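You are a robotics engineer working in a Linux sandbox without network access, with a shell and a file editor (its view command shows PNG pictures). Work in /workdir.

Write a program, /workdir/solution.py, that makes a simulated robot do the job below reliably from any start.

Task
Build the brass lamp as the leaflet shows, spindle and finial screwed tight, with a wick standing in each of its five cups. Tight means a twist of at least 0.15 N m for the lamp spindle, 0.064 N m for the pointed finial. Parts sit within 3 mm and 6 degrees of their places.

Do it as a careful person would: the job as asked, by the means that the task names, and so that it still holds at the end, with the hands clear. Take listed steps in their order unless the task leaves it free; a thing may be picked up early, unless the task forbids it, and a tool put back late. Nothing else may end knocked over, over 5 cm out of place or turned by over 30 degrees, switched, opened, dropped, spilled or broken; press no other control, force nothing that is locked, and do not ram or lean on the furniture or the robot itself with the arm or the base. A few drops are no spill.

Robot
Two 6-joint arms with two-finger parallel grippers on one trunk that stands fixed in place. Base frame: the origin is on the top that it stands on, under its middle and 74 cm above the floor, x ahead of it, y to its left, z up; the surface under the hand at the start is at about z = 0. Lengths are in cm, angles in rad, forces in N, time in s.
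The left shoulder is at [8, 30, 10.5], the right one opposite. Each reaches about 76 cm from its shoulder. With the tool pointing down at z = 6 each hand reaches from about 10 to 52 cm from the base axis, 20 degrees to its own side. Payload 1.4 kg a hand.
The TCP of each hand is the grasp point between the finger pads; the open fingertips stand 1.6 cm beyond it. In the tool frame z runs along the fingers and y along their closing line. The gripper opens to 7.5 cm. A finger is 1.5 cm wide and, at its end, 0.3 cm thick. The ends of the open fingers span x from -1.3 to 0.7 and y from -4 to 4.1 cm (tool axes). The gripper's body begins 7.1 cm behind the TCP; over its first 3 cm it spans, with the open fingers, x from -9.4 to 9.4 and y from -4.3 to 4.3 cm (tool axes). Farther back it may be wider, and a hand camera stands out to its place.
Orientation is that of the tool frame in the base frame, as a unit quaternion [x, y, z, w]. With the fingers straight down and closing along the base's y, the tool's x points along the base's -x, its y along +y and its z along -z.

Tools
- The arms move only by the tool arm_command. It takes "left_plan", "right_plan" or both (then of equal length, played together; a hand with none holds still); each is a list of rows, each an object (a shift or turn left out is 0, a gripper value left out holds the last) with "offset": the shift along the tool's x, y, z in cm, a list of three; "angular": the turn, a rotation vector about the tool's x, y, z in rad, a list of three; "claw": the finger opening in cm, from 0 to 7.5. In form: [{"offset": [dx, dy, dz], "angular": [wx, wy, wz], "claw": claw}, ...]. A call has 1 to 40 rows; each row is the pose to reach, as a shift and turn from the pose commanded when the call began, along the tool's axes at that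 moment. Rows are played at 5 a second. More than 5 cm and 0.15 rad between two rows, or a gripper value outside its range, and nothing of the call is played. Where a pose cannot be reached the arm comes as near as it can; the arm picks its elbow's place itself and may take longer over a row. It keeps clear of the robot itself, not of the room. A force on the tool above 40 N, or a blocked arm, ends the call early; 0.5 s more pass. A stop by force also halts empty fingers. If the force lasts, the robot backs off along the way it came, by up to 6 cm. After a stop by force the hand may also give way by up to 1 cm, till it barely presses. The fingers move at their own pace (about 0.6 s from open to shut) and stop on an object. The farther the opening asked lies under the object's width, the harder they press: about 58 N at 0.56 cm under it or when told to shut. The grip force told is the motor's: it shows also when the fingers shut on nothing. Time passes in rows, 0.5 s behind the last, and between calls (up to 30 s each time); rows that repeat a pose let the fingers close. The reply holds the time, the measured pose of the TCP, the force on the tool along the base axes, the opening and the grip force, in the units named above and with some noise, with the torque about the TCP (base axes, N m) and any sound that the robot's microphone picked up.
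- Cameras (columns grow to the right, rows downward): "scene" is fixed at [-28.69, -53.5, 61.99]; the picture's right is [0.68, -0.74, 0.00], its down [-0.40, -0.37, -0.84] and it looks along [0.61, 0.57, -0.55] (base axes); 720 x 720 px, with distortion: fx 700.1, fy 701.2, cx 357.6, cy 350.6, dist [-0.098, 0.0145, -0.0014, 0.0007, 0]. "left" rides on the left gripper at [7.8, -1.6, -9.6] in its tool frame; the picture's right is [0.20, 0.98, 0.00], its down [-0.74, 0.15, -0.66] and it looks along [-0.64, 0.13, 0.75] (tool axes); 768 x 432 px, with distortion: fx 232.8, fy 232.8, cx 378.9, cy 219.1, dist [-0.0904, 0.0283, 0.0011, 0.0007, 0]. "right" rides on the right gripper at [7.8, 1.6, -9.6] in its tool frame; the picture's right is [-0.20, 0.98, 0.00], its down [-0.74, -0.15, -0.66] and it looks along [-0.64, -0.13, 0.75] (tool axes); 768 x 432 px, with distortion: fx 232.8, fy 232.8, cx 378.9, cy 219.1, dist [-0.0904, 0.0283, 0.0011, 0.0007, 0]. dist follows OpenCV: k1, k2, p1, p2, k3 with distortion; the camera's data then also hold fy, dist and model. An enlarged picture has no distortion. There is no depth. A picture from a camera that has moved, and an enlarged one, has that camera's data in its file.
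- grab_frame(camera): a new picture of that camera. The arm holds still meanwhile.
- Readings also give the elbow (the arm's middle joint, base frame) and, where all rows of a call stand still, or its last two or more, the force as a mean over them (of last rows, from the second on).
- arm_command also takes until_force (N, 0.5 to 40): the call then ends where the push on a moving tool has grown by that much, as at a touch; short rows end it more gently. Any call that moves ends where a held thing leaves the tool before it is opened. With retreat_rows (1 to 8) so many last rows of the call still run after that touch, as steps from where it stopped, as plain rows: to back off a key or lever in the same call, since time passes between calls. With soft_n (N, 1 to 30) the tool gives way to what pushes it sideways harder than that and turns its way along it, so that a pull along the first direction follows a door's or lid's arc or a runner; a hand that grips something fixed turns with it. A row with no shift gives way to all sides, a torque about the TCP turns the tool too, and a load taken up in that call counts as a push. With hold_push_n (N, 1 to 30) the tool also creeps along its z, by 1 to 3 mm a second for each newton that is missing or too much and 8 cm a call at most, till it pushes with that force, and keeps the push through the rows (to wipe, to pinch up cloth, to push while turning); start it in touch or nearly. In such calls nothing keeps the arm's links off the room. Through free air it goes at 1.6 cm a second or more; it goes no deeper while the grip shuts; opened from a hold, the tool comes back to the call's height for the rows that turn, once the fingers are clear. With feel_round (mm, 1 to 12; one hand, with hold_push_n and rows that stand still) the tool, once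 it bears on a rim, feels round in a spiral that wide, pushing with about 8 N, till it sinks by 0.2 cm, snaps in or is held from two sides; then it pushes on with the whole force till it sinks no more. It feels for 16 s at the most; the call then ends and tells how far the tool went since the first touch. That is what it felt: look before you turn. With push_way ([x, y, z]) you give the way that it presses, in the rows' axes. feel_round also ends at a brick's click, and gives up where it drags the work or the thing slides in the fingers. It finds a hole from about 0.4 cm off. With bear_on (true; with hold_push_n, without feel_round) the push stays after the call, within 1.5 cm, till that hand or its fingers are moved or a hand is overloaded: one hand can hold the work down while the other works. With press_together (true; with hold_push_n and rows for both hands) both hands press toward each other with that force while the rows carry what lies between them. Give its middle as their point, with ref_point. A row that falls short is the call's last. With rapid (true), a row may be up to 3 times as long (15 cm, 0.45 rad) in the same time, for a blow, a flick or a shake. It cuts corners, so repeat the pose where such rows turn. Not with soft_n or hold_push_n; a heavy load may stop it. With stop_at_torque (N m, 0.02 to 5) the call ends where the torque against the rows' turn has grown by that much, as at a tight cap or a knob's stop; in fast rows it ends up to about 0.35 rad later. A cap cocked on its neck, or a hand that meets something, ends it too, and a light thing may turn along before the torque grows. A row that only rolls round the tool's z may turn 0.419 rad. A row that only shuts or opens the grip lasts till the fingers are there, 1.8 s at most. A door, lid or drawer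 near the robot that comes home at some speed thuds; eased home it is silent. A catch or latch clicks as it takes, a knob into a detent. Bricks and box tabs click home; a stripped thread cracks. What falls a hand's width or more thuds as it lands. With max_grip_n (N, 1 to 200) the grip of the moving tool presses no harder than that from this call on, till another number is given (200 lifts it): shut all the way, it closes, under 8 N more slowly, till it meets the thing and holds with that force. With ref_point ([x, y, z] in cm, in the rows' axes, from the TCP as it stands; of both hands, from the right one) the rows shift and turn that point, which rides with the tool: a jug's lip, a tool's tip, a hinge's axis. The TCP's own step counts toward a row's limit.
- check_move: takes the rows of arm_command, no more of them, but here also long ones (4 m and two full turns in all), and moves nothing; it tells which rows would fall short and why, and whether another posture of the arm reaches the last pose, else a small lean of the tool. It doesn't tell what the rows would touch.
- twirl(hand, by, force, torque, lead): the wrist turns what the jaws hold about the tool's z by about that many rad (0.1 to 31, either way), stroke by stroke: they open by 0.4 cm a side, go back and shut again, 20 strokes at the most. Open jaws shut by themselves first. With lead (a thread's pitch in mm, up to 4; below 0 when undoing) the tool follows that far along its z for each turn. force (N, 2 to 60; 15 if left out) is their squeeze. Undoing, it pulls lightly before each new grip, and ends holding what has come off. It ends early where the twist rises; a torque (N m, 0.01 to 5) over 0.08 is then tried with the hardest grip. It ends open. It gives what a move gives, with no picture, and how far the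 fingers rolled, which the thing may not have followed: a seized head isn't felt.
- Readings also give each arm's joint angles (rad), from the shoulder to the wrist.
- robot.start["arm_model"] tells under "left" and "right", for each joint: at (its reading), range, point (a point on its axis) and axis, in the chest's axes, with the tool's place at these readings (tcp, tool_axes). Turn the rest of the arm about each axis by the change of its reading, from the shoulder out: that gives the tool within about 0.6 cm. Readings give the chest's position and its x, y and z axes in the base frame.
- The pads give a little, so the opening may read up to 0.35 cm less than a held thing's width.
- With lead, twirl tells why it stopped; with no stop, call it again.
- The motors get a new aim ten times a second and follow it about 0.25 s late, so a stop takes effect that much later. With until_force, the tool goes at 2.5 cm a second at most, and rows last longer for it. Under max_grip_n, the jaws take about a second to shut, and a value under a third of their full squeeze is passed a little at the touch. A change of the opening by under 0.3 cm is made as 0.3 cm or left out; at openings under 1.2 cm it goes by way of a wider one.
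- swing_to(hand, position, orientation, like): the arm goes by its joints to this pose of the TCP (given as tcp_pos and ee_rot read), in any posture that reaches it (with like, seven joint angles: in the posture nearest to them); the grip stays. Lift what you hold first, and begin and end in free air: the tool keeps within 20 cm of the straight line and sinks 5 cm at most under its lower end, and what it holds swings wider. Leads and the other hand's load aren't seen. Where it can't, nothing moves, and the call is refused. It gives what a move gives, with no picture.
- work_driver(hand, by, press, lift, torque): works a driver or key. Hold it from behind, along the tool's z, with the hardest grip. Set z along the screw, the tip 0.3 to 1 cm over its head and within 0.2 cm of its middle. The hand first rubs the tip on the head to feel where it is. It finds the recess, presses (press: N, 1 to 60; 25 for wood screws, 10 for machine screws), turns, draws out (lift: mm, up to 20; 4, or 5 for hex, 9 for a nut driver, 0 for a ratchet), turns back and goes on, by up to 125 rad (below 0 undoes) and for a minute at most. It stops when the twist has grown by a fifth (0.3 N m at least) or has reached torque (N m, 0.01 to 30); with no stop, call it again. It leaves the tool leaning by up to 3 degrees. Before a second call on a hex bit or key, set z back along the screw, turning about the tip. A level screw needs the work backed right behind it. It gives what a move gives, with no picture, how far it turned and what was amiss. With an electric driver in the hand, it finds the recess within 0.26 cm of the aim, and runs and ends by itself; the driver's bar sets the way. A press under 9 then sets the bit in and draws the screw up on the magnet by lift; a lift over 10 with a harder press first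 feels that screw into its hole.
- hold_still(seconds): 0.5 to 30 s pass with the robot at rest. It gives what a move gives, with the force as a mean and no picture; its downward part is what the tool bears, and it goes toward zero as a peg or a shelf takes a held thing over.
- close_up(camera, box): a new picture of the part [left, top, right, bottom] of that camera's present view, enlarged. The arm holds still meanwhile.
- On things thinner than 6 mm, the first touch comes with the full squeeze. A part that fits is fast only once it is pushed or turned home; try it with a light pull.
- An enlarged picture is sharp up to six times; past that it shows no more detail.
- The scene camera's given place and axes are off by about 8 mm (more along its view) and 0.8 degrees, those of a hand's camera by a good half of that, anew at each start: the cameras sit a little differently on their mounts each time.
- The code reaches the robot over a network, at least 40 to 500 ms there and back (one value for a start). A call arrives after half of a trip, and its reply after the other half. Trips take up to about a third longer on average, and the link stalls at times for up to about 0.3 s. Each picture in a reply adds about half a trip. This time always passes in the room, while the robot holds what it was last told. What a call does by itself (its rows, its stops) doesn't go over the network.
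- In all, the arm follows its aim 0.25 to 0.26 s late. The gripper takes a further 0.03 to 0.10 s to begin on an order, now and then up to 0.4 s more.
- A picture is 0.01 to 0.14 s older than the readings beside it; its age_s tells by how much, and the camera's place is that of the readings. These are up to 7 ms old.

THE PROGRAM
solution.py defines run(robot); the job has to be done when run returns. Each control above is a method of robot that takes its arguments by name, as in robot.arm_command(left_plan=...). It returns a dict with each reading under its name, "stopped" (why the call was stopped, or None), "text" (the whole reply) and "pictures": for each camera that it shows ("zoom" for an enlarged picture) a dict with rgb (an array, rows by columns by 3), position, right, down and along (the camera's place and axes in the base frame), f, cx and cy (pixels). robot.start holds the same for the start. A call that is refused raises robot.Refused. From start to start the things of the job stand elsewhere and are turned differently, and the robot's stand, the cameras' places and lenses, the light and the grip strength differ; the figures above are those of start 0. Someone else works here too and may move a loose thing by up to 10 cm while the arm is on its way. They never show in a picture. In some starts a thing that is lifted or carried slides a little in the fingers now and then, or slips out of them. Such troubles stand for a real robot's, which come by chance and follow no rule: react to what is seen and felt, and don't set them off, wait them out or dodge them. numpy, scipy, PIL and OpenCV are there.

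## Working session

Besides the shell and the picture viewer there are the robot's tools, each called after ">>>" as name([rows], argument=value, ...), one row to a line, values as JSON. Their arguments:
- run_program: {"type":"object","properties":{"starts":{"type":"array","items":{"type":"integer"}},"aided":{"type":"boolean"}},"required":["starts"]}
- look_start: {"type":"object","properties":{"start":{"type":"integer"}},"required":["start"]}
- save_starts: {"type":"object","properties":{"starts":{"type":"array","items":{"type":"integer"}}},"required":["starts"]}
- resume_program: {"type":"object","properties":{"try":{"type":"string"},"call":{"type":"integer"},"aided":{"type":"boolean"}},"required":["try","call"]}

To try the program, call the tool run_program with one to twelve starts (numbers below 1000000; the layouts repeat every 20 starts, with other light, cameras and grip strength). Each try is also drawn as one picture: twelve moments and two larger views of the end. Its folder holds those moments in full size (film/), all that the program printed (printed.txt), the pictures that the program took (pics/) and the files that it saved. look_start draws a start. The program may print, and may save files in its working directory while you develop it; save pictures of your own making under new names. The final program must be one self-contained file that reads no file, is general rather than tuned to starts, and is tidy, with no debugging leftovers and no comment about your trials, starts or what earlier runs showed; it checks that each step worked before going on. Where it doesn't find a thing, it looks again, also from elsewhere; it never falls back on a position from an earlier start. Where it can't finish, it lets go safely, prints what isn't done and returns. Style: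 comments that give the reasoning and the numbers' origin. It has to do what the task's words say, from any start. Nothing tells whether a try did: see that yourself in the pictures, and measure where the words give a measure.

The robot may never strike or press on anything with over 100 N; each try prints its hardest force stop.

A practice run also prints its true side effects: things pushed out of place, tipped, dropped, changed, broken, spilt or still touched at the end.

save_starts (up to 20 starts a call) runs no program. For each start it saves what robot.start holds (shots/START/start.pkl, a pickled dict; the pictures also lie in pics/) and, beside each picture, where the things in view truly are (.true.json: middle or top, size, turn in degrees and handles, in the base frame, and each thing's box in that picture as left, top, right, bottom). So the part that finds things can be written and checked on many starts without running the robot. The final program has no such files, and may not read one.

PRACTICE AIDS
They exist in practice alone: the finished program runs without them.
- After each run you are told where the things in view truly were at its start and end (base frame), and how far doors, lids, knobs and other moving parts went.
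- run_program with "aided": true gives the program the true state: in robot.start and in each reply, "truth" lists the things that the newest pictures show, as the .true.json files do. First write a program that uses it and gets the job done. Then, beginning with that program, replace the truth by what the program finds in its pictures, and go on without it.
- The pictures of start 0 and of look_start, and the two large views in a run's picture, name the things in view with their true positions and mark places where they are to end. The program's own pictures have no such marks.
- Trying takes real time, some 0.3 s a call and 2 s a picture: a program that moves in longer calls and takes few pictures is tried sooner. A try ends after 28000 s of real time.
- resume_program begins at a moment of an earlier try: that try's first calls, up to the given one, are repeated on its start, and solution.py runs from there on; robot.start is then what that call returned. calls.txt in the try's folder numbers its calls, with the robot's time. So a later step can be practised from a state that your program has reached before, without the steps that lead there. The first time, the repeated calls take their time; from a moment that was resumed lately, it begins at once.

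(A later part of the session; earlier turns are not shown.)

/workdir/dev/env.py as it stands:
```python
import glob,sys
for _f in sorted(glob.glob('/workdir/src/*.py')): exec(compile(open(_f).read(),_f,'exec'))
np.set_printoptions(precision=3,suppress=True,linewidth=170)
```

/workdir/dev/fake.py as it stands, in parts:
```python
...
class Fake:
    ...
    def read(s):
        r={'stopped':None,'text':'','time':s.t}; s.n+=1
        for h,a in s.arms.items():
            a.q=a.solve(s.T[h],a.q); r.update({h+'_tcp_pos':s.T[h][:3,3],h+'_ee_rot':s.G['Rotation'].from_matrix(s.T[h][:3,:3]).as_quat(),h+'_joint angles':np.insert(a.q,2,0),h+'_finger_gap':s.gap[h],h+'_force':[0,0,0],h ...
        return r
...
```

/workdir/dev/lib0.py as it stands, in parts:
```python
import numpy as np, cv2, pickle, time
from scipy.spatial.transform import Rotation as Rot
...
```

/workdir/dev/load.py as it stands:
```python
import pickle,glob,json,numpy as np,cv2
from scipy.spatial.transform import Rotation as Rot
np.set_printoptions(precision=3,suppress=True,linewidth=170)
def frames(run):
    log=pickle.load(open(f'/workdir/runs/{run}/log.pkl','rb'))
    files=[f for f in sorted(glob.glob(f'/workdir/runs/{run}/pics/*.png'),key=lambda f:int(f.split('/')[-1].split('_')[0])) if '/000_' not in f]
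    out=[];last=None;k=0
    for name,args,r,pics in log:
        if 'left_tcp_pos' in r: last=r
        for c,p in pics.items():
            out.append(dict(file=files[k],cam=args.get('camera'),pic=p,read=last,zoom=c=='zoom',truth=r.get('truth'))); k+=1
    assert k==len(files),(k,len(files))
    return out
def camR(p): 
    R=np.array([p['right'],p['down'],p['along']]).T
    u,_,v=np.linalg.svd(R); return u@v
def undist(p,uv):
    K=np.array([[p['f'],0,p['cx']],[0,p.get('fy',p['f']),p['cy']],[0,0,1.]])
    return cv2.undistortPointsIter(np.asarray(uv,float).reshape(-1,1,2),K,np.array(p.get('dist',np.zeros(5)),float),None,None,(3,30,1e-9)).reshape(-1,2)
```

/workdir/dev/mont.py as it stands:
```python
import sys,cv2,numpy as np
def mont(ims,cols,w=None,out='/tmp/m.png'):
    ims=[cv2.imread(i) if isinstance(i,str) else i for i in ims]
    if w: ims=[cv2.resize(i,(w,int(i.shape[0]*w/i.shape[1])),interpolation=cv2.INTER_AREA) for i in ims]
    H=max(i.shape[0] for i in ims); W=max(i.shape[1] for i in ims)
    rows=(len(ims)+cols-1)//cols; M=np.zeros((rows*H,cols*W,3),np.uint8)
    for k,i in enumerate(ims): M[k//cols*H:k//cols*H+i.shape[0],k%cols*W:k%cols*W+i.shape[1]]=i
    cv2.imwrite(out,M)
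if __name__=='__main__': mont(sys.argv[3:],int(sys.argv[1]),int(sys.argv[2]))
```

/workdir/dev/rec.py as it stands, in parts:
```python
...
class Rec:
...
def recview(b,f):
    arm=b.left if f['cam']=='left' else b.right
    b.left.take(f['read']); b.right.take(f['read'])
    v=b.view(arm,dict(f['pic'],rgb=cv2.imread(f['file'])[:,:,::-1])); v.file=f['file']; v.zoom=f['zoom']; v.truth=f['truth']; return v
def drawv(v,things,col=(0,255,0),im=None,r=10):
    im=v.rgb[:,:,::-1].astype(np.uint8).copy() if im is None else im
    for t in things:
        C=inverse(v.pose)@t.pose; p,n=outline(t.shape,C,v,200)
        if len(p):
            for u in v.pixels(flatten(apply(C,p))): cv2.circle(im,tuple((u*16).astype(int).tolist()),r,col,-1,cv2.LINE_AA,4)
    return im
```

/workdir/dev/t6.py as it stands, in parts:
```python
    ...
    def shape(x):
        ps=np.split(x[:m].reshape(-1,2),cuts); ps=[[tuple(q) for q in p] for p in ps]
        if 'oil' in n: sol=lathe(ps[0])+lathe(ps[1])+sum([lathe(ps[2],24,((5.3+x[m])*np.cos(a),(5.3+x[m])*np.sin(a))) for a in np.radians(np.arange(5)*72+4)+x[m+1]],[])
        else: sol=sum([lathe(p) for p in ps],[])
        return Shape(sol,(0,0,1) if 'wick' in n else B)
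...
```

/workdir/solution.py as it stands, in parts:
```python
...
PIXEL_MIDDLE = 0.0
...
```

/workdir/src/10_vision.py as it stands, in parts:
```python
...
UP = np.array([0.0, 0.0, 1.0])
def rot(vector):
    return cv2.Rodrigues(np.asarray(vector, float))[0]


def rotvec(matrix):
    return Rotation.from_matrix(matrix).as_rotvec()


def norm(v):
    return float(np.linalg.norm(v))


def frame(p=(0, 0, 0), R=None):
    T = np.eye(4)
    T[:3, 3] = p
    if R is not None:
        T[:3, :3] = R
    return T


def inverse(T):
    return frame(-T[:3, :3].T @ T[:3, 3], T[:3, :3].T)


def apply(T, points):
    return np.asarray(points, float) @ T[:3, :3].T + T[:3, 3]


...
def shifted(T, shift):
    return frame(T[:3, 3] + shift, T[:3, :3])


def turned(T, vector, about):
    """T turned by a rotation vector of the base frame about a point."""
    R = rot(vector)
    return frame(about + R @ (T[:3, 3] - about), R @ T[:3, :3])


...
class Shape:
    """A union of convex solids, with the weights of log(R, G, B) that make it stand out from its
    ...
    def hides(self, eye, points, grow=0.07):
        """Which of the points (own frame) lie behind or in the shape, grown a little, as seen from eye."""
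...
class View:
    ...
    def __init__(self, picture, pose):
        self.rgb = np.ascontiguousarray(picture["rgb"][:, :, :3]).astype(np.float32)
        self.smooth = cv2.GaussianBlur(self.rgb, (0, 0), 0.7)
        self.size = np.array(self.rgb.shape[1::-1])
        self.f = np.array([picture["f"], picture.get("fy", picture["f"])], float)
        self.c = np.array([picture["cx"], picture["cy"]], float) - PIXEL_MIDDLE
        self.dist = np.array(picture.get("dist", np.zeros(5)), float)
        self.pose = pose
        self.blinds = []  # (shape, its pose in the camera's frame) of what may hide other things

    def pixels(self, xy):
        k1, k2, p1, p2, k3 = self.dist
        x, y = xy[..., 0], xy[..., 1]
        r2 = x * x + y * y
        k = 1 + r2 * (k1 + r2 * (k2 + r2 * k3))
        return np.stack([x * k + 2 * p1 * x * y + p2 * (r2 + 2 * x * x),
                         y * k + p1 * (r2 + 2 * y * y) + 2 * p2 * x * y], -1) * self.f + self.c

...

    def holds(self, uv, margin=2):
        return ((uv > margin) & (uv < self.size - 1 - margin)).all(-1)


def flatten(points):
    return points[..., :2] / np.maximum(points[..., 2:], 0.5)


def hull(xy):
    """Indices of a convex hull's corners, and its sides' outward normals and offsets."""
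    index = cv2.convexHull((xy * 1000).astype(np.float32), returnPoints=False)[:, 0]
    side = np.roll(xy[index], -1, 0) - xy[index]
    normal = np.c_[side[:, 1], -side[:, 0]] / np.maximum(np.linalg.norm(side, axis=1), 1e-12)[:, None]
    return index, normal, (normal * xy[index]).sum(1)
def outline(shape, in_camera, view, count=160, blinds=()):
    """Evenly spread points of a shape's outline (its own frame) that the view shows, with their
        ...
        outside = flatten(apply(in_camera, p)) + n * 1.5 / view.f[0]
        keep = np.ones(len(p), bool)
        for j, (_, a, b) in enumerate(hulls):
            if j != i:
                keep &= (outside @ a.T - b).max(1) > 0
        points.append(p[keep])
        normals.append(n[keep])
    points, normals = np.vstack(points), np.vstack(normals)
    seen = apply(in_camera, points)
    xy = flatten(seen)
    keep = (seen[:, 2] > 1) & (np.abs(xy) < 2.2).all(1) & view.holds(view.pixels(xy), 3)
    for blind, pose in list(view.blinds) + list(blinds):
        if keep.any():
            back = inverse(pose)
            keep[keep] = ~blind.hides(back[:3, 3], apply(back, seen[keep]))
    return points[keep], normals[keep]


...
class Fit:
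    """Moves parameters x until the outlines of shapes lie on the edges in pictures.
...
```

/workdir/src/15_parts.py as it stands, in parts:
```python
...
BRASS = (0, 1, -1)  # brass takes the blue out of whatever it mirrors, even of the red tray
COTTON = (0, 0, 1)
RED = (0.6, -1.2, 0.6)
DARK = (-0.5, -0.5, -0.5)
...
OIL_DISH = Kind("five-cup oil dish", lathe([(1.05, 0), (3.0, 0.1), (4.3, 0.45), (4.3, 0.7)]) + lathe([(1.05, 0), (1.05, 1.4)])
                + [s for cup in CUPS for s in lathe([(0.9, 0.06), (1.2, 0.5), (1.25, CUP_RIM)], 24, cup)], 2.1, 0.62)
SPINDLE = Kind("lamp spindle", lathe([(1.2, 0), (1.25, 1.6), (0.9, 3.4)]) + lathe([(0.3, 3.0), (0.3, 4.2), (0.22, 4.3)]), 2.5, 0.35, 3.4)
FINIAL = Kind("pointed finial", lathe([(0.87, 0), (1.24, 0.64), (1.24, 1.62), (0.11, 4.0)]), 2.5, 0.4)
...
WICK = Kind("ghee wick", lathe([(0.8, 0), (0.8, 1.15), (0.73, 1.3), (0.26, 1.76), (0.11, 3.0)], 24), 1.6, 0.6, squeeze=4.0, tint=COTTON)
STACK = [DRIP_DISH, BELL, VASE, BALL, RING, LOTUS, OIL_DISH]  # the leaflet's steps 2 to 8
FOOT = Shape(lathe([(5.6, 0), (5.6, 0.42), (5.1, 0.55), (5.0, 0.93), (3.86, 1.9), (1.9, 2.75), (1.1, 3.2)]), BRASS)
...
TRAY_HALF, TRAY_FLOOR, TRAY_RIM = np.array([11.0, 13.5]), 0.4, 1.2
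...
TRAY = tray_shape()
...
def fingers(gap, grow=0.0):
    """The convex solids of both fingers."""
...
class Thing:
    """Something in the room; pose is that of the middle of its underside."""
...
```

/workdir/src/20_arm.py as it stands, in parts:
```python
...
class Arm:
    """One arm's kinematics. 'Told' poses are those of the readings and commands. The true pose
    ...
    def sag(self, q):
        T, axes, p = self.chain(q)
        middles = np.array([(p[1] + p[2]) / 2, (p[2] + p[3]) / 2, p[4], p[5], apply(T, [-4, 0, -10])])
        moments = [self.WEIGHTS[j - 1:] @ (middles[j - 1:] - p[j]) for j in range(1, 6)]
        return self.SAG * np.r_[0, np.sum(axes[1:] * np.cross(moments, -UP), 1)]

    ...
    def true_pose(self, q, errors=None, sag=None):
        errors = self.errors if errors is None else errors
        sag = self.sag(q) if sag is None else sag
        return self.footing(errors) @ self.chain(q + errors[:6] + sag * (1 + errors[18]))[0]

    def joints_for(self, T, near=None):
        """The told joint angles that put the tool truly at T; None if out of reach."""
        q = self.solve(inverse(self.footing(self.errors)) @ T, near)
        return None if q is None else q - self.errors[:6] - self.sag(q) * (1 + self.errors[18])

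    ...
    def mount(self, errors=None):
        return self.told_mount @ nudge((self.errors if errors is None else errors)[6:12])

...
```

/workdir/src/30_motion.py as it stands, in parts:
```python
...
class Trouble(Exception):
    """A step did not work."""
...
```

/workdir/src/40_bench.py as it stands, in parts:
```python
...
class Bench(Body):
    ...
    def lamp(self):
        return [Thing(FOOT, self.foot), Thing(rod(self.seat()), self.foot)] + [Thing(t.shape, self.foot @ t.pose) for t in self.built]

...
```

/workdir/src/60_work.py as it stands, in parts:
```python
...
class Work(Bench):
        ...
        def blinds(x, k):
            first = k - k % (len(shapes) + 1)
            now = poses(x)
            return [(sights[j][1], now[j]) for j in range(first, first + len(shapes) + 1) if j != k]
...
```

View /tmp/m.png

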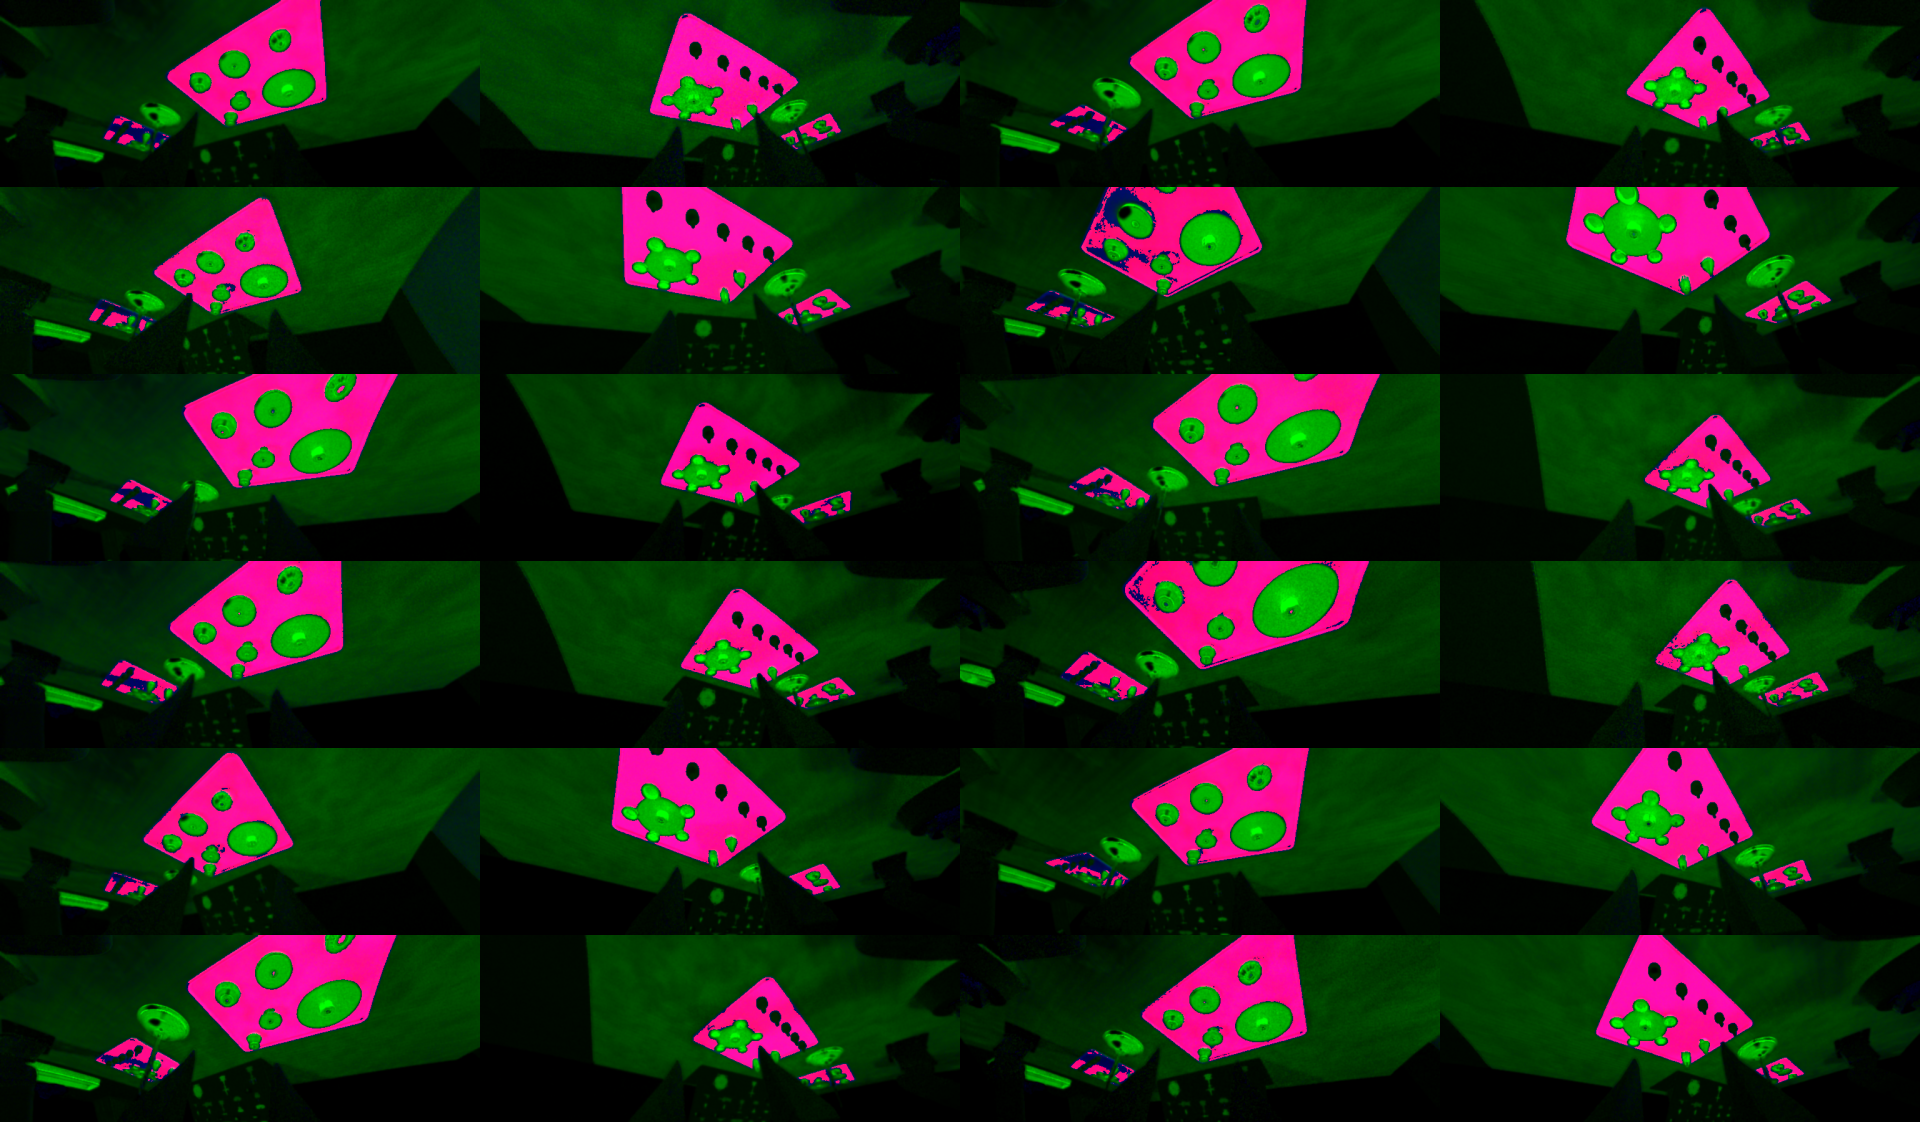

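```bash
cd /workdir; sed -i '/PIXEL_MIDDLE/d' src/00_head.py; sed -i 's/^import numpy as np/import copy\n\nimport cv2\nimport numpy as np/; 0,/^import cv2$/!{/^import cv2$/d}' src/00_head.py; cat > src/00_head.py <<'E'
import copy

import cv2
import numpy as np
from scipy.optimize import linear_sum_assignment
from scipy.spatial import ConvexHull
from scipy.spatial.distance import cdist
from scipy.spatial.transform import Rotation

E
python3 - <<'E'
p='/workdir/src/10_vision.py'; s=open(p).read()
s=s.replace("float) - PIXEL_MIDDLE","float) - 0.5  # a pixel's middle lies at its index + 0.5")
s=s.replace('''        if keep.any():
            back = inverse(pose)''','''        if keep.any() and not (blind is shape and norm(pose[:3, 3] - in_camera[:3, 3]) < 2.5):
            back = inverse(pose)''')
s=s.replace('''    def holds(self, uv, margin=2):
        return ((uv > margin) & (uv < self.size - 1 - margin)).all(-1)
''','''    def holds(self, uv, margin=2):
        return ((uv > margin) & (uv < self.size - 1 - margin)).all(-1)

    def shows(self, seen, blinds, grow=0.07):
        """Which points, given in the camera's frame, are in the picture and not hidden."""
        xy = flatten(seen)
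        keep = (seen[:, 2] > 1) & (np.abs(xy) < 2.2).all(1) & self.holds(self.pixels(xy), 3)
        for blind, pose in blinds:
            if keep.any():
                back = inverse(pose)
                keep[keep] = ~blind.hides(back[:3, 3], apply(back, seen[keep]), grow)
        return keep
''')
i=s.index("    seen = apply(in_camera, points)\n    xy = flatten(seen)\n    keep = (seen"); j=s.index("    return points[keep], normals[keep]")
s=s[:i]+'''    others = [(blind, pose) for blind, pose in view.blinds + list(blinds)
              if blind is not shape or norm(pose[:3, 3] - in_camera[:3, 3]) > 2.5]
    keep = view.shows(apply(in_camera, points), others)
'''+s[j:]
open(p,'w').write(s)
E
cat > src/50_survey.py <<'E'
# --------------------------------------------------------------------------- the table seen from above
CELL = 0.4
TABLE = np.stack(np.meshgrid(np.arange(4, 64, CELL), np.arange(-62, 62, CELL), indexing="ij"), -1)


def redness(logs):
    """0 to 1. The tray scores 0.3 (where it shines) to 0.7 on the RED weights, wood and greys about 0."""
    return np.clip((logs @ np.array(RED) - 0.12) / 0.16, 0, 1)


def brassiness(logs):
    """0 to 1. Green exceeds blue by 0.8 or more in brass and 0.4 in wood, but wood is redder. A
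    highlight is as white as cotton, and brighter."""
    r, g, b = np.moveaxis(logs, -1, 0)
    return np.clip(np.maximum((np.maximum(g - b - 0.25, 2.0 * g - r - b) - 0.25) / 0.2, (g - 5.45) / 0.1), 0, 1)


def paleness(logs):
    """0 to 1: cotton and paper have nearly as much blue as red, the tray and the wood 0.6 or less."""
    r, _, b = np.moveaxis(logs, -1, 0)
    return np.clip((b - r + 0.5) / 0.2, 0, 1) * np.clip((b - 3.9) / 0.3, 0, 1)


def from_above(views, z, measure, quantile=0.5):
    """What the views agree that the plane at height z looks like; NaN where none shows it."""
    points = np.c_[TABLE.reshape(-1, 2), np.full(TABLE[..., 0].size, z)]
    layers = np.full((len(views), len(points)), np.nan)
    for layer, view in zip(layers, views):
        seen = apply(inverse(view.pose), points)
        near = np.flatnonzero(np.linalg.norm(seen, axis=1) < 3.0 * (view.pose[2, 3] - z))  # no grazing looks
        near = near[view.shows(seen[near], view.blinds[:2], 0.3)]
        uv = view.pixels(flatten(seen[near])).round().astype(int)
        layer[near] = measure(np.log(view.smooth[uv[:, 1], uv[:, 0]] + 12))
    count = np.isfinite(layers).sum(0)
    layers.sort(0)
    return layers[(np.maximum(count - 1, 0) * quantile).round().astype(int), np.arange(len(points))].reshape(TABLE.shape[:2])


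def best_match(chart, pattern, yaws):
    """The pose at which pattern(x, y), +1 where the chart should be 1 and -1 where 0, agrees best
    with it, and the share of the pattern that does."""
    x, y = np.meshgrid(*[np.arange(-60, 61) * CELL] * 2, indexing="ij")
    best, pose = -np.inf, None
    for yaw in yaws:
        kernel = pattern(x * np.cos(yaw) + y * np.sin(yaw), y * np.cos(yaw) - x * np.sin(yaw)).astype(float)
        score = cv2.filter2D(np.nan_to_num(2 * chart - 1), -1, kernel / np.abs(kernel).sum(), borderType=cv2.BORDER_CONSTANT)
        if score.max() > best:
            best, pose = score.max(), frame([*TABLE.reshape(-1, 2)[score.argmax()], 0], rot(yaw * UP))
    return pose, best


def tray_pattern(x, y):
    beyond = np.maximum(np.abs(x) - TRAY_HALF[0], np.abs(y) - TRAY_HALF[1])
    return np.where(beyond < 0, 1, -1) * (np.abs(beyond) < 3)


def leaflet_pattern(x, y):
    """The 42 cm wide lower edge of the leaflet: wood before it, paper behind."""
    return np.sign(x) * (np.abs(x) < 1.5) * (np.abs(y) < 21)


def foot_pattern(x, y):
    r = np.hypot(x, y)
    return np.where(r < FOOT.radius, 1, -1) * (r < 1.4 * FOOT.radius)


def trays_only(view):
    """The view with nothing in it but filled red patches, so that no edge but a tray's can be found."""
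    red = cv2.morphologyEx((redness(np.log(view.smooth + 12)) > 0.5).astype(np.uint8), cv2.MORPH_OPEN, np.ones((3, 3)))
    plain = copy.copy(view)
    plain.smooth = np.full_like(view.smooth, 100)
    for patch in cv2.findContours(red, cv2.RETR_EXTERNAL, cv2.CHAIN_APPROX_SIMPLE)[0]:
        if cv2.contourArea(patch) > 1500:
            cv2.fillConvexPoly(plain.smooth, cv2.convexHull(patch), (200, 50, 50))
    return plain


def blobs(chart):
    """Middles and radii of the round patches of a chart."""
    inside = cv2.morphologyEx((np.nan_to_num(chart) > 0.5).astype(np.uint8), cv2.MORPH_CLOSE, np.ones((2, 2)))
    depth = cv2.distanceTransform(inside, cv2.DIST_L2, 5) * CELL
    found = []
    while len(found) < 40 and depth.max() > 0.5:
        place, radius = TABLE.reshape(-1, 2)[depth.argmax()], float(depth.max())
        away = np.linalg.norm(TABLE - place, axis=2)
        found.append((TABLE[(away < radius) & (depth > 0.7 * radius)].mean(0), radius))
        depth[away < 1.25 * radius + 0.6] = 0
    return found


# --------------------------------------------------------------------------- finding the things and the arms' errors
# The first looks are taken blind, so they only draw the hand back toward its own shoulder and keep it
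# well over the trays: cm ahead of the arm's base, outward and up, then heading (outward) and tilt.
FIRST_LOOKS = [(27, 0, 15, 0.0, 0.2), (28, 5, 17, -1.2, 0.3), (17, 3, 17, -0.8, 0.42), (14, 0, 14, 0.0, 0.25), (19, 2, 15, 0.6, 0.22), (18, 0, 21, -0.2, 0.55)]


class Survey(Bench):
    def floor_at(self, xy):
        on_tray = any((np.abs(apply(inverse(t.pose), [*xy, 0])[:2]) < TRAY_HALF).all() for t in self.trays)
        return np.array([*xy, TRAY_FLOOR if on_tray else 0.0])

    def refresh(self, views):
        """Gives the views the poses and blinds that follow from what is known now."""
        things = self.loose + (self.lamp() if self.foot is not None else [])
        for view in views:
            view.tool = view.arm.true_pose(view.q)
            view.pose = view.tool @ view.arm.mount()
            view.blinds = view.blinds[:2] + [(t.shape, inverse(view.pose) @ t.pose) for t in things]

    def calibrate(self, views, groups, reaches, own_fingers=True):
        """Fits the arms' errors and the places of things together, such that all outlines agree with
        all views. The things of a group move as one. The known sizes and the level table fix the
        scale and the horizon; the fingers' outlines tell the camera's mount from the wrist's errors."""
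        arms = [arm for arm in (self.left, self.right) if any(view.arm is arm for view in views)]
        size = len(Arm.SPREAD)
        self.refresh(views)
        sags = [view.arm.sag(view.q) for view in views]
        pairs = [(v, g, t) for v, view in enumerate(views) for g, group in enumerate(groups) for t in group
                 if norm(t.place - view.pose[:3, 3]) < 0.25 * view.f[0] * min(t.shape.bound, 1.2) ** 0.5
                 and len(outline(t.shape, inverse(view.pose) @ t.pose, view, 40)[0])]
        gripping = [view for view in views if own_fingers and view.gap > 2.4]
        sights = [(views[v], t.shape) for v, _, t in pairs] + [(bare(view), Shape(fingers(view.gap)[:3] + fingers(view.gap)[5:8], DARK)) for view in gripping]

        def moves(x):
            return [shifted(turned(np.eye(4), m[2] * UP, group[0].place), [m[0], m[1], 0])
                    for m, group in zip(x[size * len(arms):].reshape(-1, 3), groups)]

        def poses(x):
            errors = {arm: x[k * size:(k + 1) * size] for k, arm in enumerate(arms)}
            mounts = {arm: arm.mount(errors[arm]) for arm in arms}
            cameras = [inverse(view.arm.true_pose(view.q, errors[view.arm], sag) @ mounts[view.arm]) for view, sag in zip(views, sags)]
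            moved = moves(x)
            return [cameras[v] @ moved[g] @ t.pose for v, g, t in pairs] + [inverse(mounts[view.arm]) for view in gripping]
        rest = np.zeros(3 * len(groups))
        fit = Fit(sights, poses, np.r_[np.zeros(size * len(arms)), rest], np.r_[np.tile(Arm.SPREAD, len(arms)), np.tile([3.0, 3.0, 0.2], len(groups))],
                  reaches, x=np.r_[np.ravel([arm.errors for arm in arms]), rest], count=100)
        for k, arm in enumerate(arms):
            meant = arm.joints_for(arm.goal, arm.q)
            arm.errors = fit.x[k * size:(k + 1) * size]
            arm.goal = arm.true_pose(meant)
        for group, move in zip(groups, moves(fit.x)):
            for thing in group:
                thing.pose = move @ thing.pose
        self.refresh(views)
        return fit

    def find_tray(self, views):
        pose, agreement = best_match(from_above(views, TRAY_RIM, redness), tray_pattern, np.radians(np.arange(-90, 90, 4)))
        if agreement < 0.25:
            raise Trouble("no tray is seen under the %s hand" % views[0].arm.side)
        tray = Thing(TRAY, pose)
        self.calibrate([trays_only(view) for view in views], [[tray]], (50, 35, 25, 15, 10, 6), own_fingers=False)
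        self.refresh(views)
        self.trays.append(tray)

    def find_foot(self, views):
        chart = from_above(views, 0.6, brassiness)
        for tray in self.trays:
            chart[tray_pattern(*np.moveaxis(apply(inverse(tray.pose), np.dstack([TABLE, chart * 0]))[..., :2], -1, 0) * 0.9) >= 0] *= 1
        self.foot, agreement = best_match(chart, foot_pattern, [0.0])
        return agreement


def bare(view):
    plain = copy.copy(view)
    plain.blinds = []
    return plain
E
cat > /tmp/r.py <<'E'
exec(open('/workdir/dev/rec.py').read())
ims=[];ch=[]
for n in (0,2,5,6,8,10,12,14,15,16,18,19):
    r=Rec(f'013_start{n}'); b=Survey(r); V=[recview(b,f) for f in r.frames if not f['zoom']]; t=time.time()
    for a in (b.left,b.right): b.find_tray([v for v in V if v.arm is a])
    print(n,'%.1fs'%(time.time()-t),[(*t.place[:2].round(1).tolist(),round(np.degrees(rotvec(t.pose[:3,:3])[2]).item(),1)) for t in b.trays],[(*t['centre'][:2],t['yaw']+90) for t in r.truth if t['name']=='red tray'],np.degrees(b.left.errors[1:6]).round(1),np.degrees(b.right.errors[1:6]).round(1))
    ch.append((np.nan_to_num(np.dstack([from_above(V,.9,paleness,.3),from_above(V,.9,brassiness,.3),from_above(V,.9,redness)]),nan=.3)*255).astype(np.uint8)[::-1,::-1])
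mont(ch,3,620)
E
python3 /tmp/r.py
```

```text
0 0.8s [(31.6, 29.0, -5.2), (28.9, -22.3, 4.3)] [(32.1, 28.6, -5.0), (30.9, -21.7, 5.0)] [ 0.2  0.3 -0.3  1.8 -0.5] [-0.   1.4  3.5 -0.6 -0.6]
2 0.8s [(31.2, 31.8, -2.9), (29.8, -19.7, -5.6)] [(31.5, 31.6, -3.0), (30.2, -19.1, -6.0)] [ 0.  -0.1 -0.9  1.5  1.6] [ 0.8 -0.4  0.   0.8 -2.2]
5 0.8s [(32.8, 24.2, -0.4), (30.2, -27.6, 5.5)] [(33.0, 23.8, -1.0), (31.0, -27.6, 5.0)] [-0.2  0.9 -2.2  1.7  2.5] [ 0.7 -0.2  0.1 -2.2  2.4]
6 0.8s [(25.9, 24.5, 5.6), (24.1, -29.1, -5.8)] [(25.1, -29.0, -6.0), (25.2, 24.7, 5.0)] [-0.2 -0.8 -2.8 -0.8  1.5] [-0.   0.4  0.9 -2.  -0.1]
8 0.8s [(29.4, 34.7, -11.9), (32.4, -20.4, 3.5)] [(30.8, 34.3, -12.0), (33.1, -20.1, 3.0)] [0.5 0.8 1.7 0.5 1.3] [ 0.1  0.5  0.1 -0.5 -0.9]
10 0.8s [(31.2, 35.0, -1.1), (30.5, -14.1, -5.2)] [(31.5, 35.5, 0.0), (31.2, -13.4, -5.0)] [ 0.5  0.2 -0.2 -4.5  0.1] [ 0.5 -0.2  0.4  0.5 -1.4]
12 0.8s [(31.3, 30.7, -0.0), (30.7, -16.9, 3.0)] [(31.5, 30.5, 0.0), (30.8, -16.4, 3.0)] [ 0.1  0.7 -1.5 -0.5  1.4] [ 0.  -1.1 -0.3 -0.6 -0.1]
14 0.8s [(24.3, 35.6, -0.6), (25.9, -13.9, -2.3)] [(25.4, 35.5, -1.0)] [ 0.5  0.2  2.2 -1.   0.3] [ 0.3 -0.3  2.3  0.2 -0.1]
15 0.8s [(31.0, 21.2, -0.7), (31.1, -31.2, 3.0)] [(31.3, -30.4, 4.0)] [ 0.5  0.4 -1.7  0.7 -2.6] [ 0.7 -0.7 -0.4  1.5 -5. ]
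16 0.8s [(31.2, 29.7, -5.8), (30.5, -24.7, -12.2)] [(31.7, 29.9, -6.0), (31.0, -24.3, -13.0)] [-0.1  0.7 -0.8 -1.   4.5] [ 1.1 -1.1  0.2 -1.  -0.7]
18 0.8s [(31.7, 37.2, -2.8), (31.3, -13.6, -5.2)] [(31.4, 36.7, -3.0), (31.2, -13.2, -5.0)] [ 0.8 -0.8 -1.5  2.5  2.5] [ 0.2 -0.4 -1.4  1.  -1.8]
19 0.8s [(30.8, 30.2, 1.3), (30.7, -24.6, -0.3)] [(32.5, 29.7, 1.0), (32.1, -23.8, 0.0)] [ 0.3 -0.1  3.4  0.4 -0.8] [ 0.6 -0.5  2.6  0.6 -3.4]
```

View /tmp/m.png

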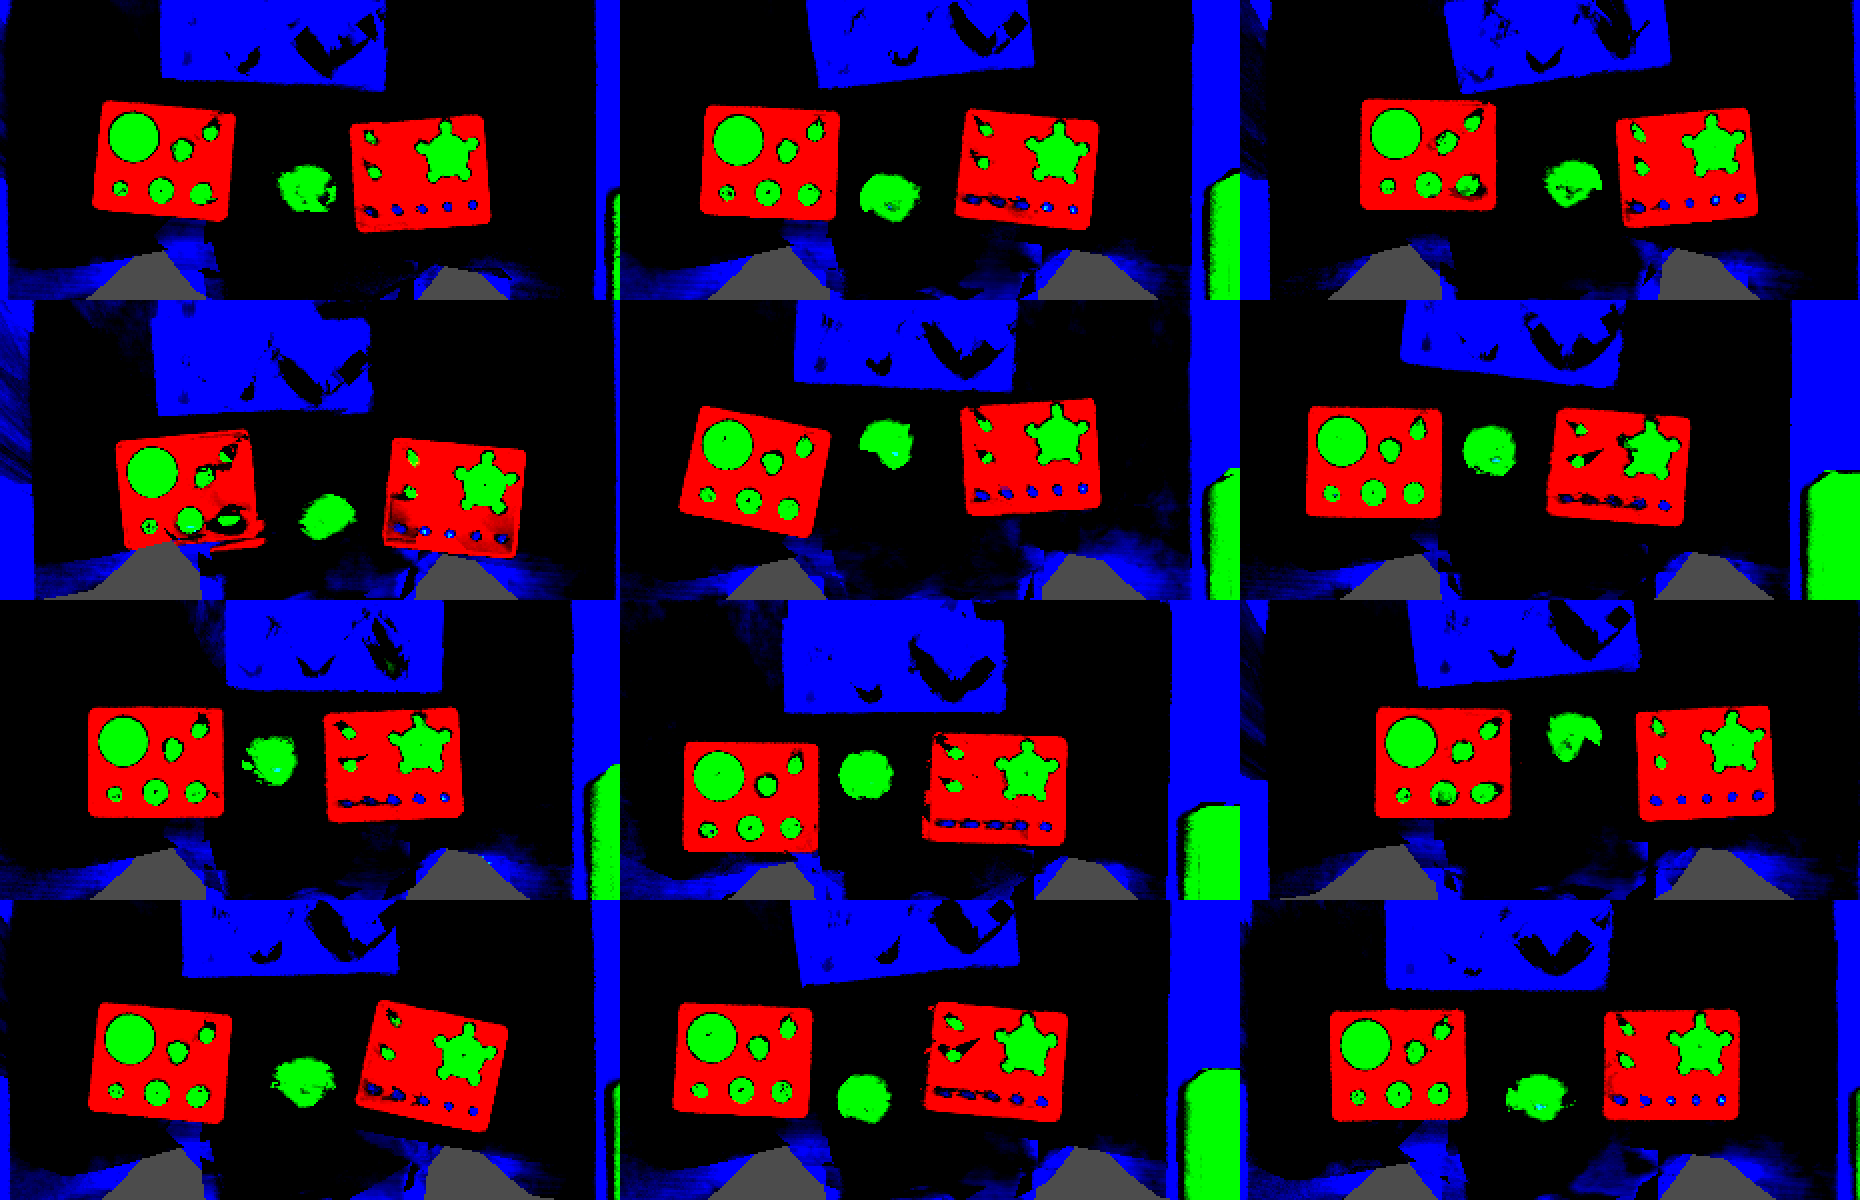

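```bash
cd /workdir; python3 - <<'E'
p='/workdir/src/50_survey.py'; s=open(p).read()
i=s.index("    def find_foot(self"); j=s.index("def bare(view)")
s=s[:i]+'''    def find_foot(self, views):
        chart = from_above(views, 0.6, brassiness)
        for tray in self.trays:
            chart[(np.abs(TABLE @ tray.pose[:2, :2] - tray.place[:2] @ tray.pose[:2, :2]) < TRAY_HALF).all(2)] = 0
        chart[np.abs(TABLE[..., 1]) > 45] = 0  # both arms must reach it
        self.foot, agreement = best_match(chart, foot_pattern, [0.0])
        if agreement < 0.4:
            raise Trouble("the lamp's foot is not seen")

    def find_leaflet(self, views):
        chart = from_above(views, 0.0, paleness)
        chart[TABLE[..., 0] < min(tray.place[0] for tray in self.trays)] = 0
        self.leaflet, agreement = best_match(chart, leaflet_pattern, np.radians(np.arange(-24, 25, 1.5)))
        if agreement < 0.4:
            raise Trouble("the leaflet is not seen")

    def fit_upright(self, views, kind, xy):
        """The best pose for an upright thing near xy, and the share of its outlines that the views bear out."""
        place = self.floor_at(xy)
        middle = place + kind.middle
        views = [v for v in views if v.shows(apply(inverse(v.pose), [middle]), v.blinds[:2])[0]]
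        views = sorted(views, key=lambda v: norm(v.pose[:3, 3] - middle) / v.f[0])[:5]
        best = 0.0, None
        for yaw in np.radians([0, 18, 36, 54] if kind is OIL_DISH else [0]) if views else []:
            def pose(x):
                return frame(place + [x[0], x[1], 0], rot((yaw + x[2]) * UP))
            scale = max(v.f[0] / norm(v.pose[:3, 3] - middle) for v in views) / 10
            fit = Fit([(v, kind) for v in views], lambda x: [inverse(v.pose) @ pose(x) for v in views], np.zeros(3), [1.0, 1.0, 0.2],
                      [max(int(reach * scale), 3) for reach in (7, 4, 2, 2)], count=60)
            support = fit.support @ fit.points / max(fit.points.sum(), 40)
            if support > best[0]:
                best = support, pose(fit.x)
        return best

    def find_parts(self, views, kinds):
        """Things of the given kinds, each at the patch on the table that fits it best."""
        taken = [t.place[:2] for t in self.loose]
        spots = [(xy, radius, tint) for measure, z, tint in ((brassiness, 1.0, BRASS), (paleness, 1.3, COTTON))
                 for xy, radius in blobs(from_above(views, z, measure, 0.35))
                 if norm(xy - self.foot[:2, 3]) > FOOT.radius + 0.3 and all(norm(xy - other) > 1.2 for other in taken)]
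        tried = {(kind, k): self.fit_upright(views, kind, xy) for kind in set(kinds) for k, (xy, radius, tint) in enumerate(spots)
                 if (kind.tint == tint).all() and -1.0 < min(kind.radius, 4.8) - radius < 1.7}
        scores = np.array([[tried.get((kind, k), (0.0,))[0] for k in range(len(spots))] for kind in kinds]).reshape(len(kinds), -1)
        self.scores = scores
        return [Thing(kinds[i], tried[kinds[i], k][1]) for i, k in zip(*linear_sum_assignment(-scores)) if scores[i, k] > 0.45]

    def adjust(self, views, reaches):
        lamp = self.lamp()
        fit = self.calibrate(views, [lamp] + [[t] for t in self.trays + self.loose], reaches)
        self.foot = lamp[0].pose
        self.refresh(views)
        return fit


'''+s[j:]
open(p,'w').write(s)
E
cat >> dev/rec.py <<'E'
def compare(b,truth,lamp=True):
    P=[];Q=[];names=[]
    for t in b.loose+[Thing(FOOT,b.foot)]:
        name=getattr(t.shape,'name','lamp foot'); c=[np.array(u['centre'][:2]) for u in truth if u['name']==name]
        if not c: continue
        P.append(t.place[:2]); Q.append(min(c,key=lambda c:norm(c-t.place[:2]))); names.append(name)
    P,Q=np.array(P),np.array(Q); k=np.array(['oil' not in n for n in names])&(np.linalg.norm(P-Q,axis=1)<3.5)
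    a,c=P[k].mean(0),Q[k].mean(0); u,_,v=np.linalg.svd((P[k]-a).T@(Q[k]-c)); e=np.linalg.norm((P-a)@u@v+c-Q,axis=1)
    return 'n %d rms %.2f max %.2f %s shift %s'%(len(P),np.sqrt((e[k]**2).mean()),e[['oil' not in n for n in names]].max(),names[np.argmax(e*np.array(['oil' not in n for n in names]))],(a-c).round(1))
E
cat > /tmp/r.py <<'E'
exec(open('/workdir/dev/rec.py').read())
ims=[];ch=[]
for n in (0,2,5,6,8,10,12,14,15,16,18,19):
    r=Rec(f'013_start{n}'); b=Survey(r); V=[recview(b,f) for f in r.frames if not f['zoom']]; t=time.time()
    for a in (b.left,b.right): b.find_tray([v for v in V if v.arm is a])
    b.find_foot(V); b.adjust(V,(14,10,6,4,3)); b.find_leaflet(V); t1=time.time()
    b.loose=b.find_parts(V,STACK+[SPINDLE,FINIAL]+[WICK]*5); t2=time.time()
    S=np.sort(b.scores,1)
    print(n,compare(b,r.truth),'best',S[:9,-1].round(2),'2nd',S[:9,-2].round(2),'wicks',S[9,-7:].round(2))
    f=b.adjust(V,(4,3,3)); print('   ',compare(b,r.truth),'%.1f %.1f %.1f'%(t1-t,t2-t1,time.time()-t2),'miss %.2f'%f.miss,np.degrees(b.left.errors[1:6]).round(1),np.degrees(b.right.errors[1:6]).round(1),b.leaflet[:2,3])
    if n in(6,18): ims+=[drawv(V[k],b.loose+b.lamp()+b.trays,r=8) for k in (2,8)]
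    # leaflet picture
    v=V[3]; Y,Z=np.meshgrid(np.arange(21,-21,-.1),np.arange(28,0,-.1)); P=apply(b.leaflet,np.dstack([Z*.342,Y,Z*.94]).reshape(-1,3)); acc=[]
    for v in V:
        s=apply(inverse(v.pose),P); ok=v.shows(s,v.blinds[:2],.3); uv=v.pixels(flatten(s)).astype(np.float32).reshape(*Y.shape,2)
        w=ok.reshape(Y.shape)*(1/np.linalg.norm(s,axis=1).reshape(Y.shape)*max(0,-(v.pose[:3,3]-P.mean(0))@b.leaflet[:3,0])/norm(v.pose[:3,3]-P.mean(0)))**8; acc.append((cv2.remap(v.rgb,uv[...,0],uv[...,1],1)*w[...,None],w))
    ch.append((sum(a for a,w in acc)/(sum(w for a,w in acc)[...,None]+1e-30)).astype(np.uint8)[...,::-1])
mont(ims,2); mont(ch,4,out='/tmp/m2.png')
E
python3 /tmp/r.py
```

```text
0 n 10 rms 0.12 max 19.04 lamp spindle shift [-1.2 -0. ] best [1.   0.91 0.94 0.86 0.79 0.95 0.83 0.84 0.77] 2nd [0.37 0.64 0.62 0.74 0.59 0.6  0.2  0.65 0.73] wicks [0.3  0.31 0.31 0.37 0.38 0.38 0.43]
    n 10 rms 0.10 max 18.96 lamp spindle shift [-1.3  0. ] 2.2 3.6 0.9 miss 0.75 [ 0.7 -1.1  0.8  2.4 -0.5] [ 0.1 -0.3  5.3 -0.5 -0.8] [47.6  8.4]
2 n 11 rms 0.16 max 29.96 ghee wick shift [-0.1  0.1] best [0.99 0.94 0.92 0.86 0.8  0.92 0.84 0.9  0.7 ] 2nd [0.37 0.57 0.61 0.74 0.53 0.56 0.25 0.81 0.67] wicks [0.32 0.34 0.34 0.35 0.4  0.44 0.46]
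    n 11 rms 0.19 max 30.23 ghee wick shift [-0.2  0.1] 2.0 3.1 0.9 miss 0.72 [ 0.8 -1.1 -0.4  2.1  2.3] [ 0.9 -0.6  0.3  0.9 -2.6] [49.6 -0.4]
5 n 11 rms 0.17 max 29.40 ghee wick shift [-0.2  0.4] best [0.99 0.91 0.9  0.85 0.79 0.86 0.87 0.97 0.86] 2nd [0.36 0.68 0.64 0.83 0.63 0.6  0.19 0.8  0.84] wicks [0.3  0.31 0.31 0.32 0.34 0.39 0.52]
    n 11 rms 0.22 max 29.83 ghee wick shift [-0.1  0.5] 2.0 3.0 0.9 miss 0.76 [ 0.  -0.1 -1.5  1.9  2.1] [ 0.  -0.6  0.3 -2.6  2.3] [49.2 -3.2]
6 n 10 rms 0.12 max 0.20 pointed finial shift [ 0.1 -0.2] best [0.96 0.87 0.92 0.83 0.87 0.91 0.81 0.99 0.92] 2nd [0.32 0.62 0.56 0.79 0.59 0.5  0.17 0.71 0.65] wicks [0.27 0.29 0.29 0.3  0.33 0.33 0.44]
    n 10 rms 0.17 max 0.28 lamp spindle shift [ 0.1 -0.2] 2.0 2.9 0.8 miss 0.71 [-0.4 -0.4 -3.  -0.5  1.3] [ 0.1 -0.4  1.9 -1.8 -0.4] [42.   9.6]
8 n 10 rms 0.18 max 0.27 pointed finial shift [-1.2  0.2] best [0.97 0.89 0.92 0.92 0.86 0.89 0.81 0.9  0.8 ] 2nd [0.38 0.59 0.62 0.8  0.39 0.55 0.21 0.81 0.78] wicks [0.28 0.29 0.31 0.33 0.38 0.41 0.43]
    n 10 rms 0.18 max 0.28 pointed finial shift [-1.1  0.2] 2.0 2.9 0.9 miss 0.73 [ 0.8 -0.5  2.6  0.   1.8] [ 0.4 -0.3  0.8 -0.2 -1.2] [47.6  6. ]
10 n 11 rms 0.25 max 0.67 fluted ball shift [-0.3 -0.4] best [0.91 0.94 0.89 0.71 0.87 0.94 0.84 0.84 0.94] 2nd [0.38 0.62 0.55 0.52 0.42 0.57 0.25 0.83 0.72] wicks [0.34 0.35 0.37 0.39 0.41 0.43 0.76]
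    n 11 rms 0.25 max 0.56 fluted ball shift [-0.3 -0.4] 2.0 3.1 1.0 miss 0.75 [ 0.8 -0.6  0.4 -4.1  0.2] [-0.   0.3 -0.   0.2 -1.7] [50.  8.]
12 n 10 rms 0.20 max 0.34 fluted ball shift [0.1 0. ] best [0.9  0.95 0.88 0.71 0.81 0.88 0.73 0.77 0.83] 2nd [0.38 0.62 0.57 0.63 0.46 0.61 0.19 0.74 0.73] wicks [0.3  0.3  0.31 0.31 0.32 0.36 0.42]
    n 10 rms 0.13 max 0.23 drip dish shift [0.1 0.1] 2.0 2.8 0.9 miss 0.83 [ 0.1  1.2 -2.4 -0.3  1.5] [ 1.1  0.9 -2.7 -0.6 -0.3] [46.8 -5.2]
14 n 10 rms 0.14 max 0.24 pointed finial shift [-1.4  0.1] best [0.92 0.81 0.94 0.84 0.73 0.89 0.85 0.79 1.  ] 2nd [0.35 0.55 0.63 0.83 0.49 0.48 0.29 0.73 0.73] wicks [0.28 0.3  0.32 0.32 0.33 0.37 0.42]
    n 10 rms 0.17 max 0.27 pointed finial shift [-1.4  0.1] 2.1 3.3 0.9 miss 0.71 [ 0.4 -0.6  3.3 -0.9 -0.3] [ 0.8 -0.5  2.2 -0.1 -0.4] [42.  8.]
15 n 10 rms 0.27 max 0.55 pointed finial shift [ 0.  -0.2] best [0.98 0.92 0.94 0.89 0.65 0.97 0.84 0.98 0.93] 2nd [0.32 0.69 0.67 0.8  0.64 0.72 0.17 0.78 0.83] wicks [0.28 0.3  0.33 0.34 0.35 0.37 0.41]
    n 10 rms 0.24 max 0.45 pointed finial shift [ 0.1 -0.2] 2.1 3.0 0.9 miss 0.77 [-0.2  0.2 -1.4  0.4 -2.8] [ 0.1 -0.7 -0.2  1.8 -4.9] [49.2  3.6]
16 n 10 rms 0.17 max 101.72 fluted ball shift [-0.3 -0.1] best [1.   0.97 0.92 0.73 0.85 0.94 0.78 0.93 0.69] 2nd [0.33 0.57 0.49 0.61 0.62 0.59 0.21 0.82 0.68] wicks [0.27 0.29 0.3  0.3  0.31 0.36 0.4 ]
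    n 10 rms 0.19 max 101.36 fluted ball shift [-0.3 -0.1] 2.0 3.7 0.9 miss 0.72 [ 0.1 -0.3 -0.2 -0.8  4.3] [ 0.6 -0.9 -0.  -1.2 -1. ] [50.   3.6]
18 n 10 rms 0.20 max 0.46 fluted ball shift [0.6 0.2] best [0.99 0.91 0.91 0.8  0.84 0.92 0.84 0.86 0.93] 2nd [0.4  0.59 0.7  0.6  0.38 0.54 0.2  0.85 0.76] wicks [0.31 0.32 0.34 0.34 0.35 0.36 0.41]
    n 10 rms 0.12 max 0.19 lamp spindle shift [0.5 0.2] 2.0 2.7 0.9 miss 0.72 [ 1.  -1.8 -0.9  2.9  3.1] [ 0.4 -0.8 -1.4  1.  -2. ] [50.4  3.2]
19 n 10 rms 0.13 max 100.53 fluted ball shift [-1.7 -0.1] best [0.97 0.93 0.8  0.73 0.76 0.85 0.68 0.8  0.73] 2nd [0.32 0.62 0.54 0.72 0.57 0.6  0.19 0.67 0.69] wicks [0.28 0.3  0.31 0.33 0.36 0.36 0.38]
    n 10 rms 0.16 max 100.32 fluted ball shift [-1.7  0.1] 2.1 3.7 0.9 miss 0.83 [ 1.6  0.3  2.5  0.7 -1. ] [-0.1  0.2  1.8  0.7 -3.5] [46.8 10.8]
```

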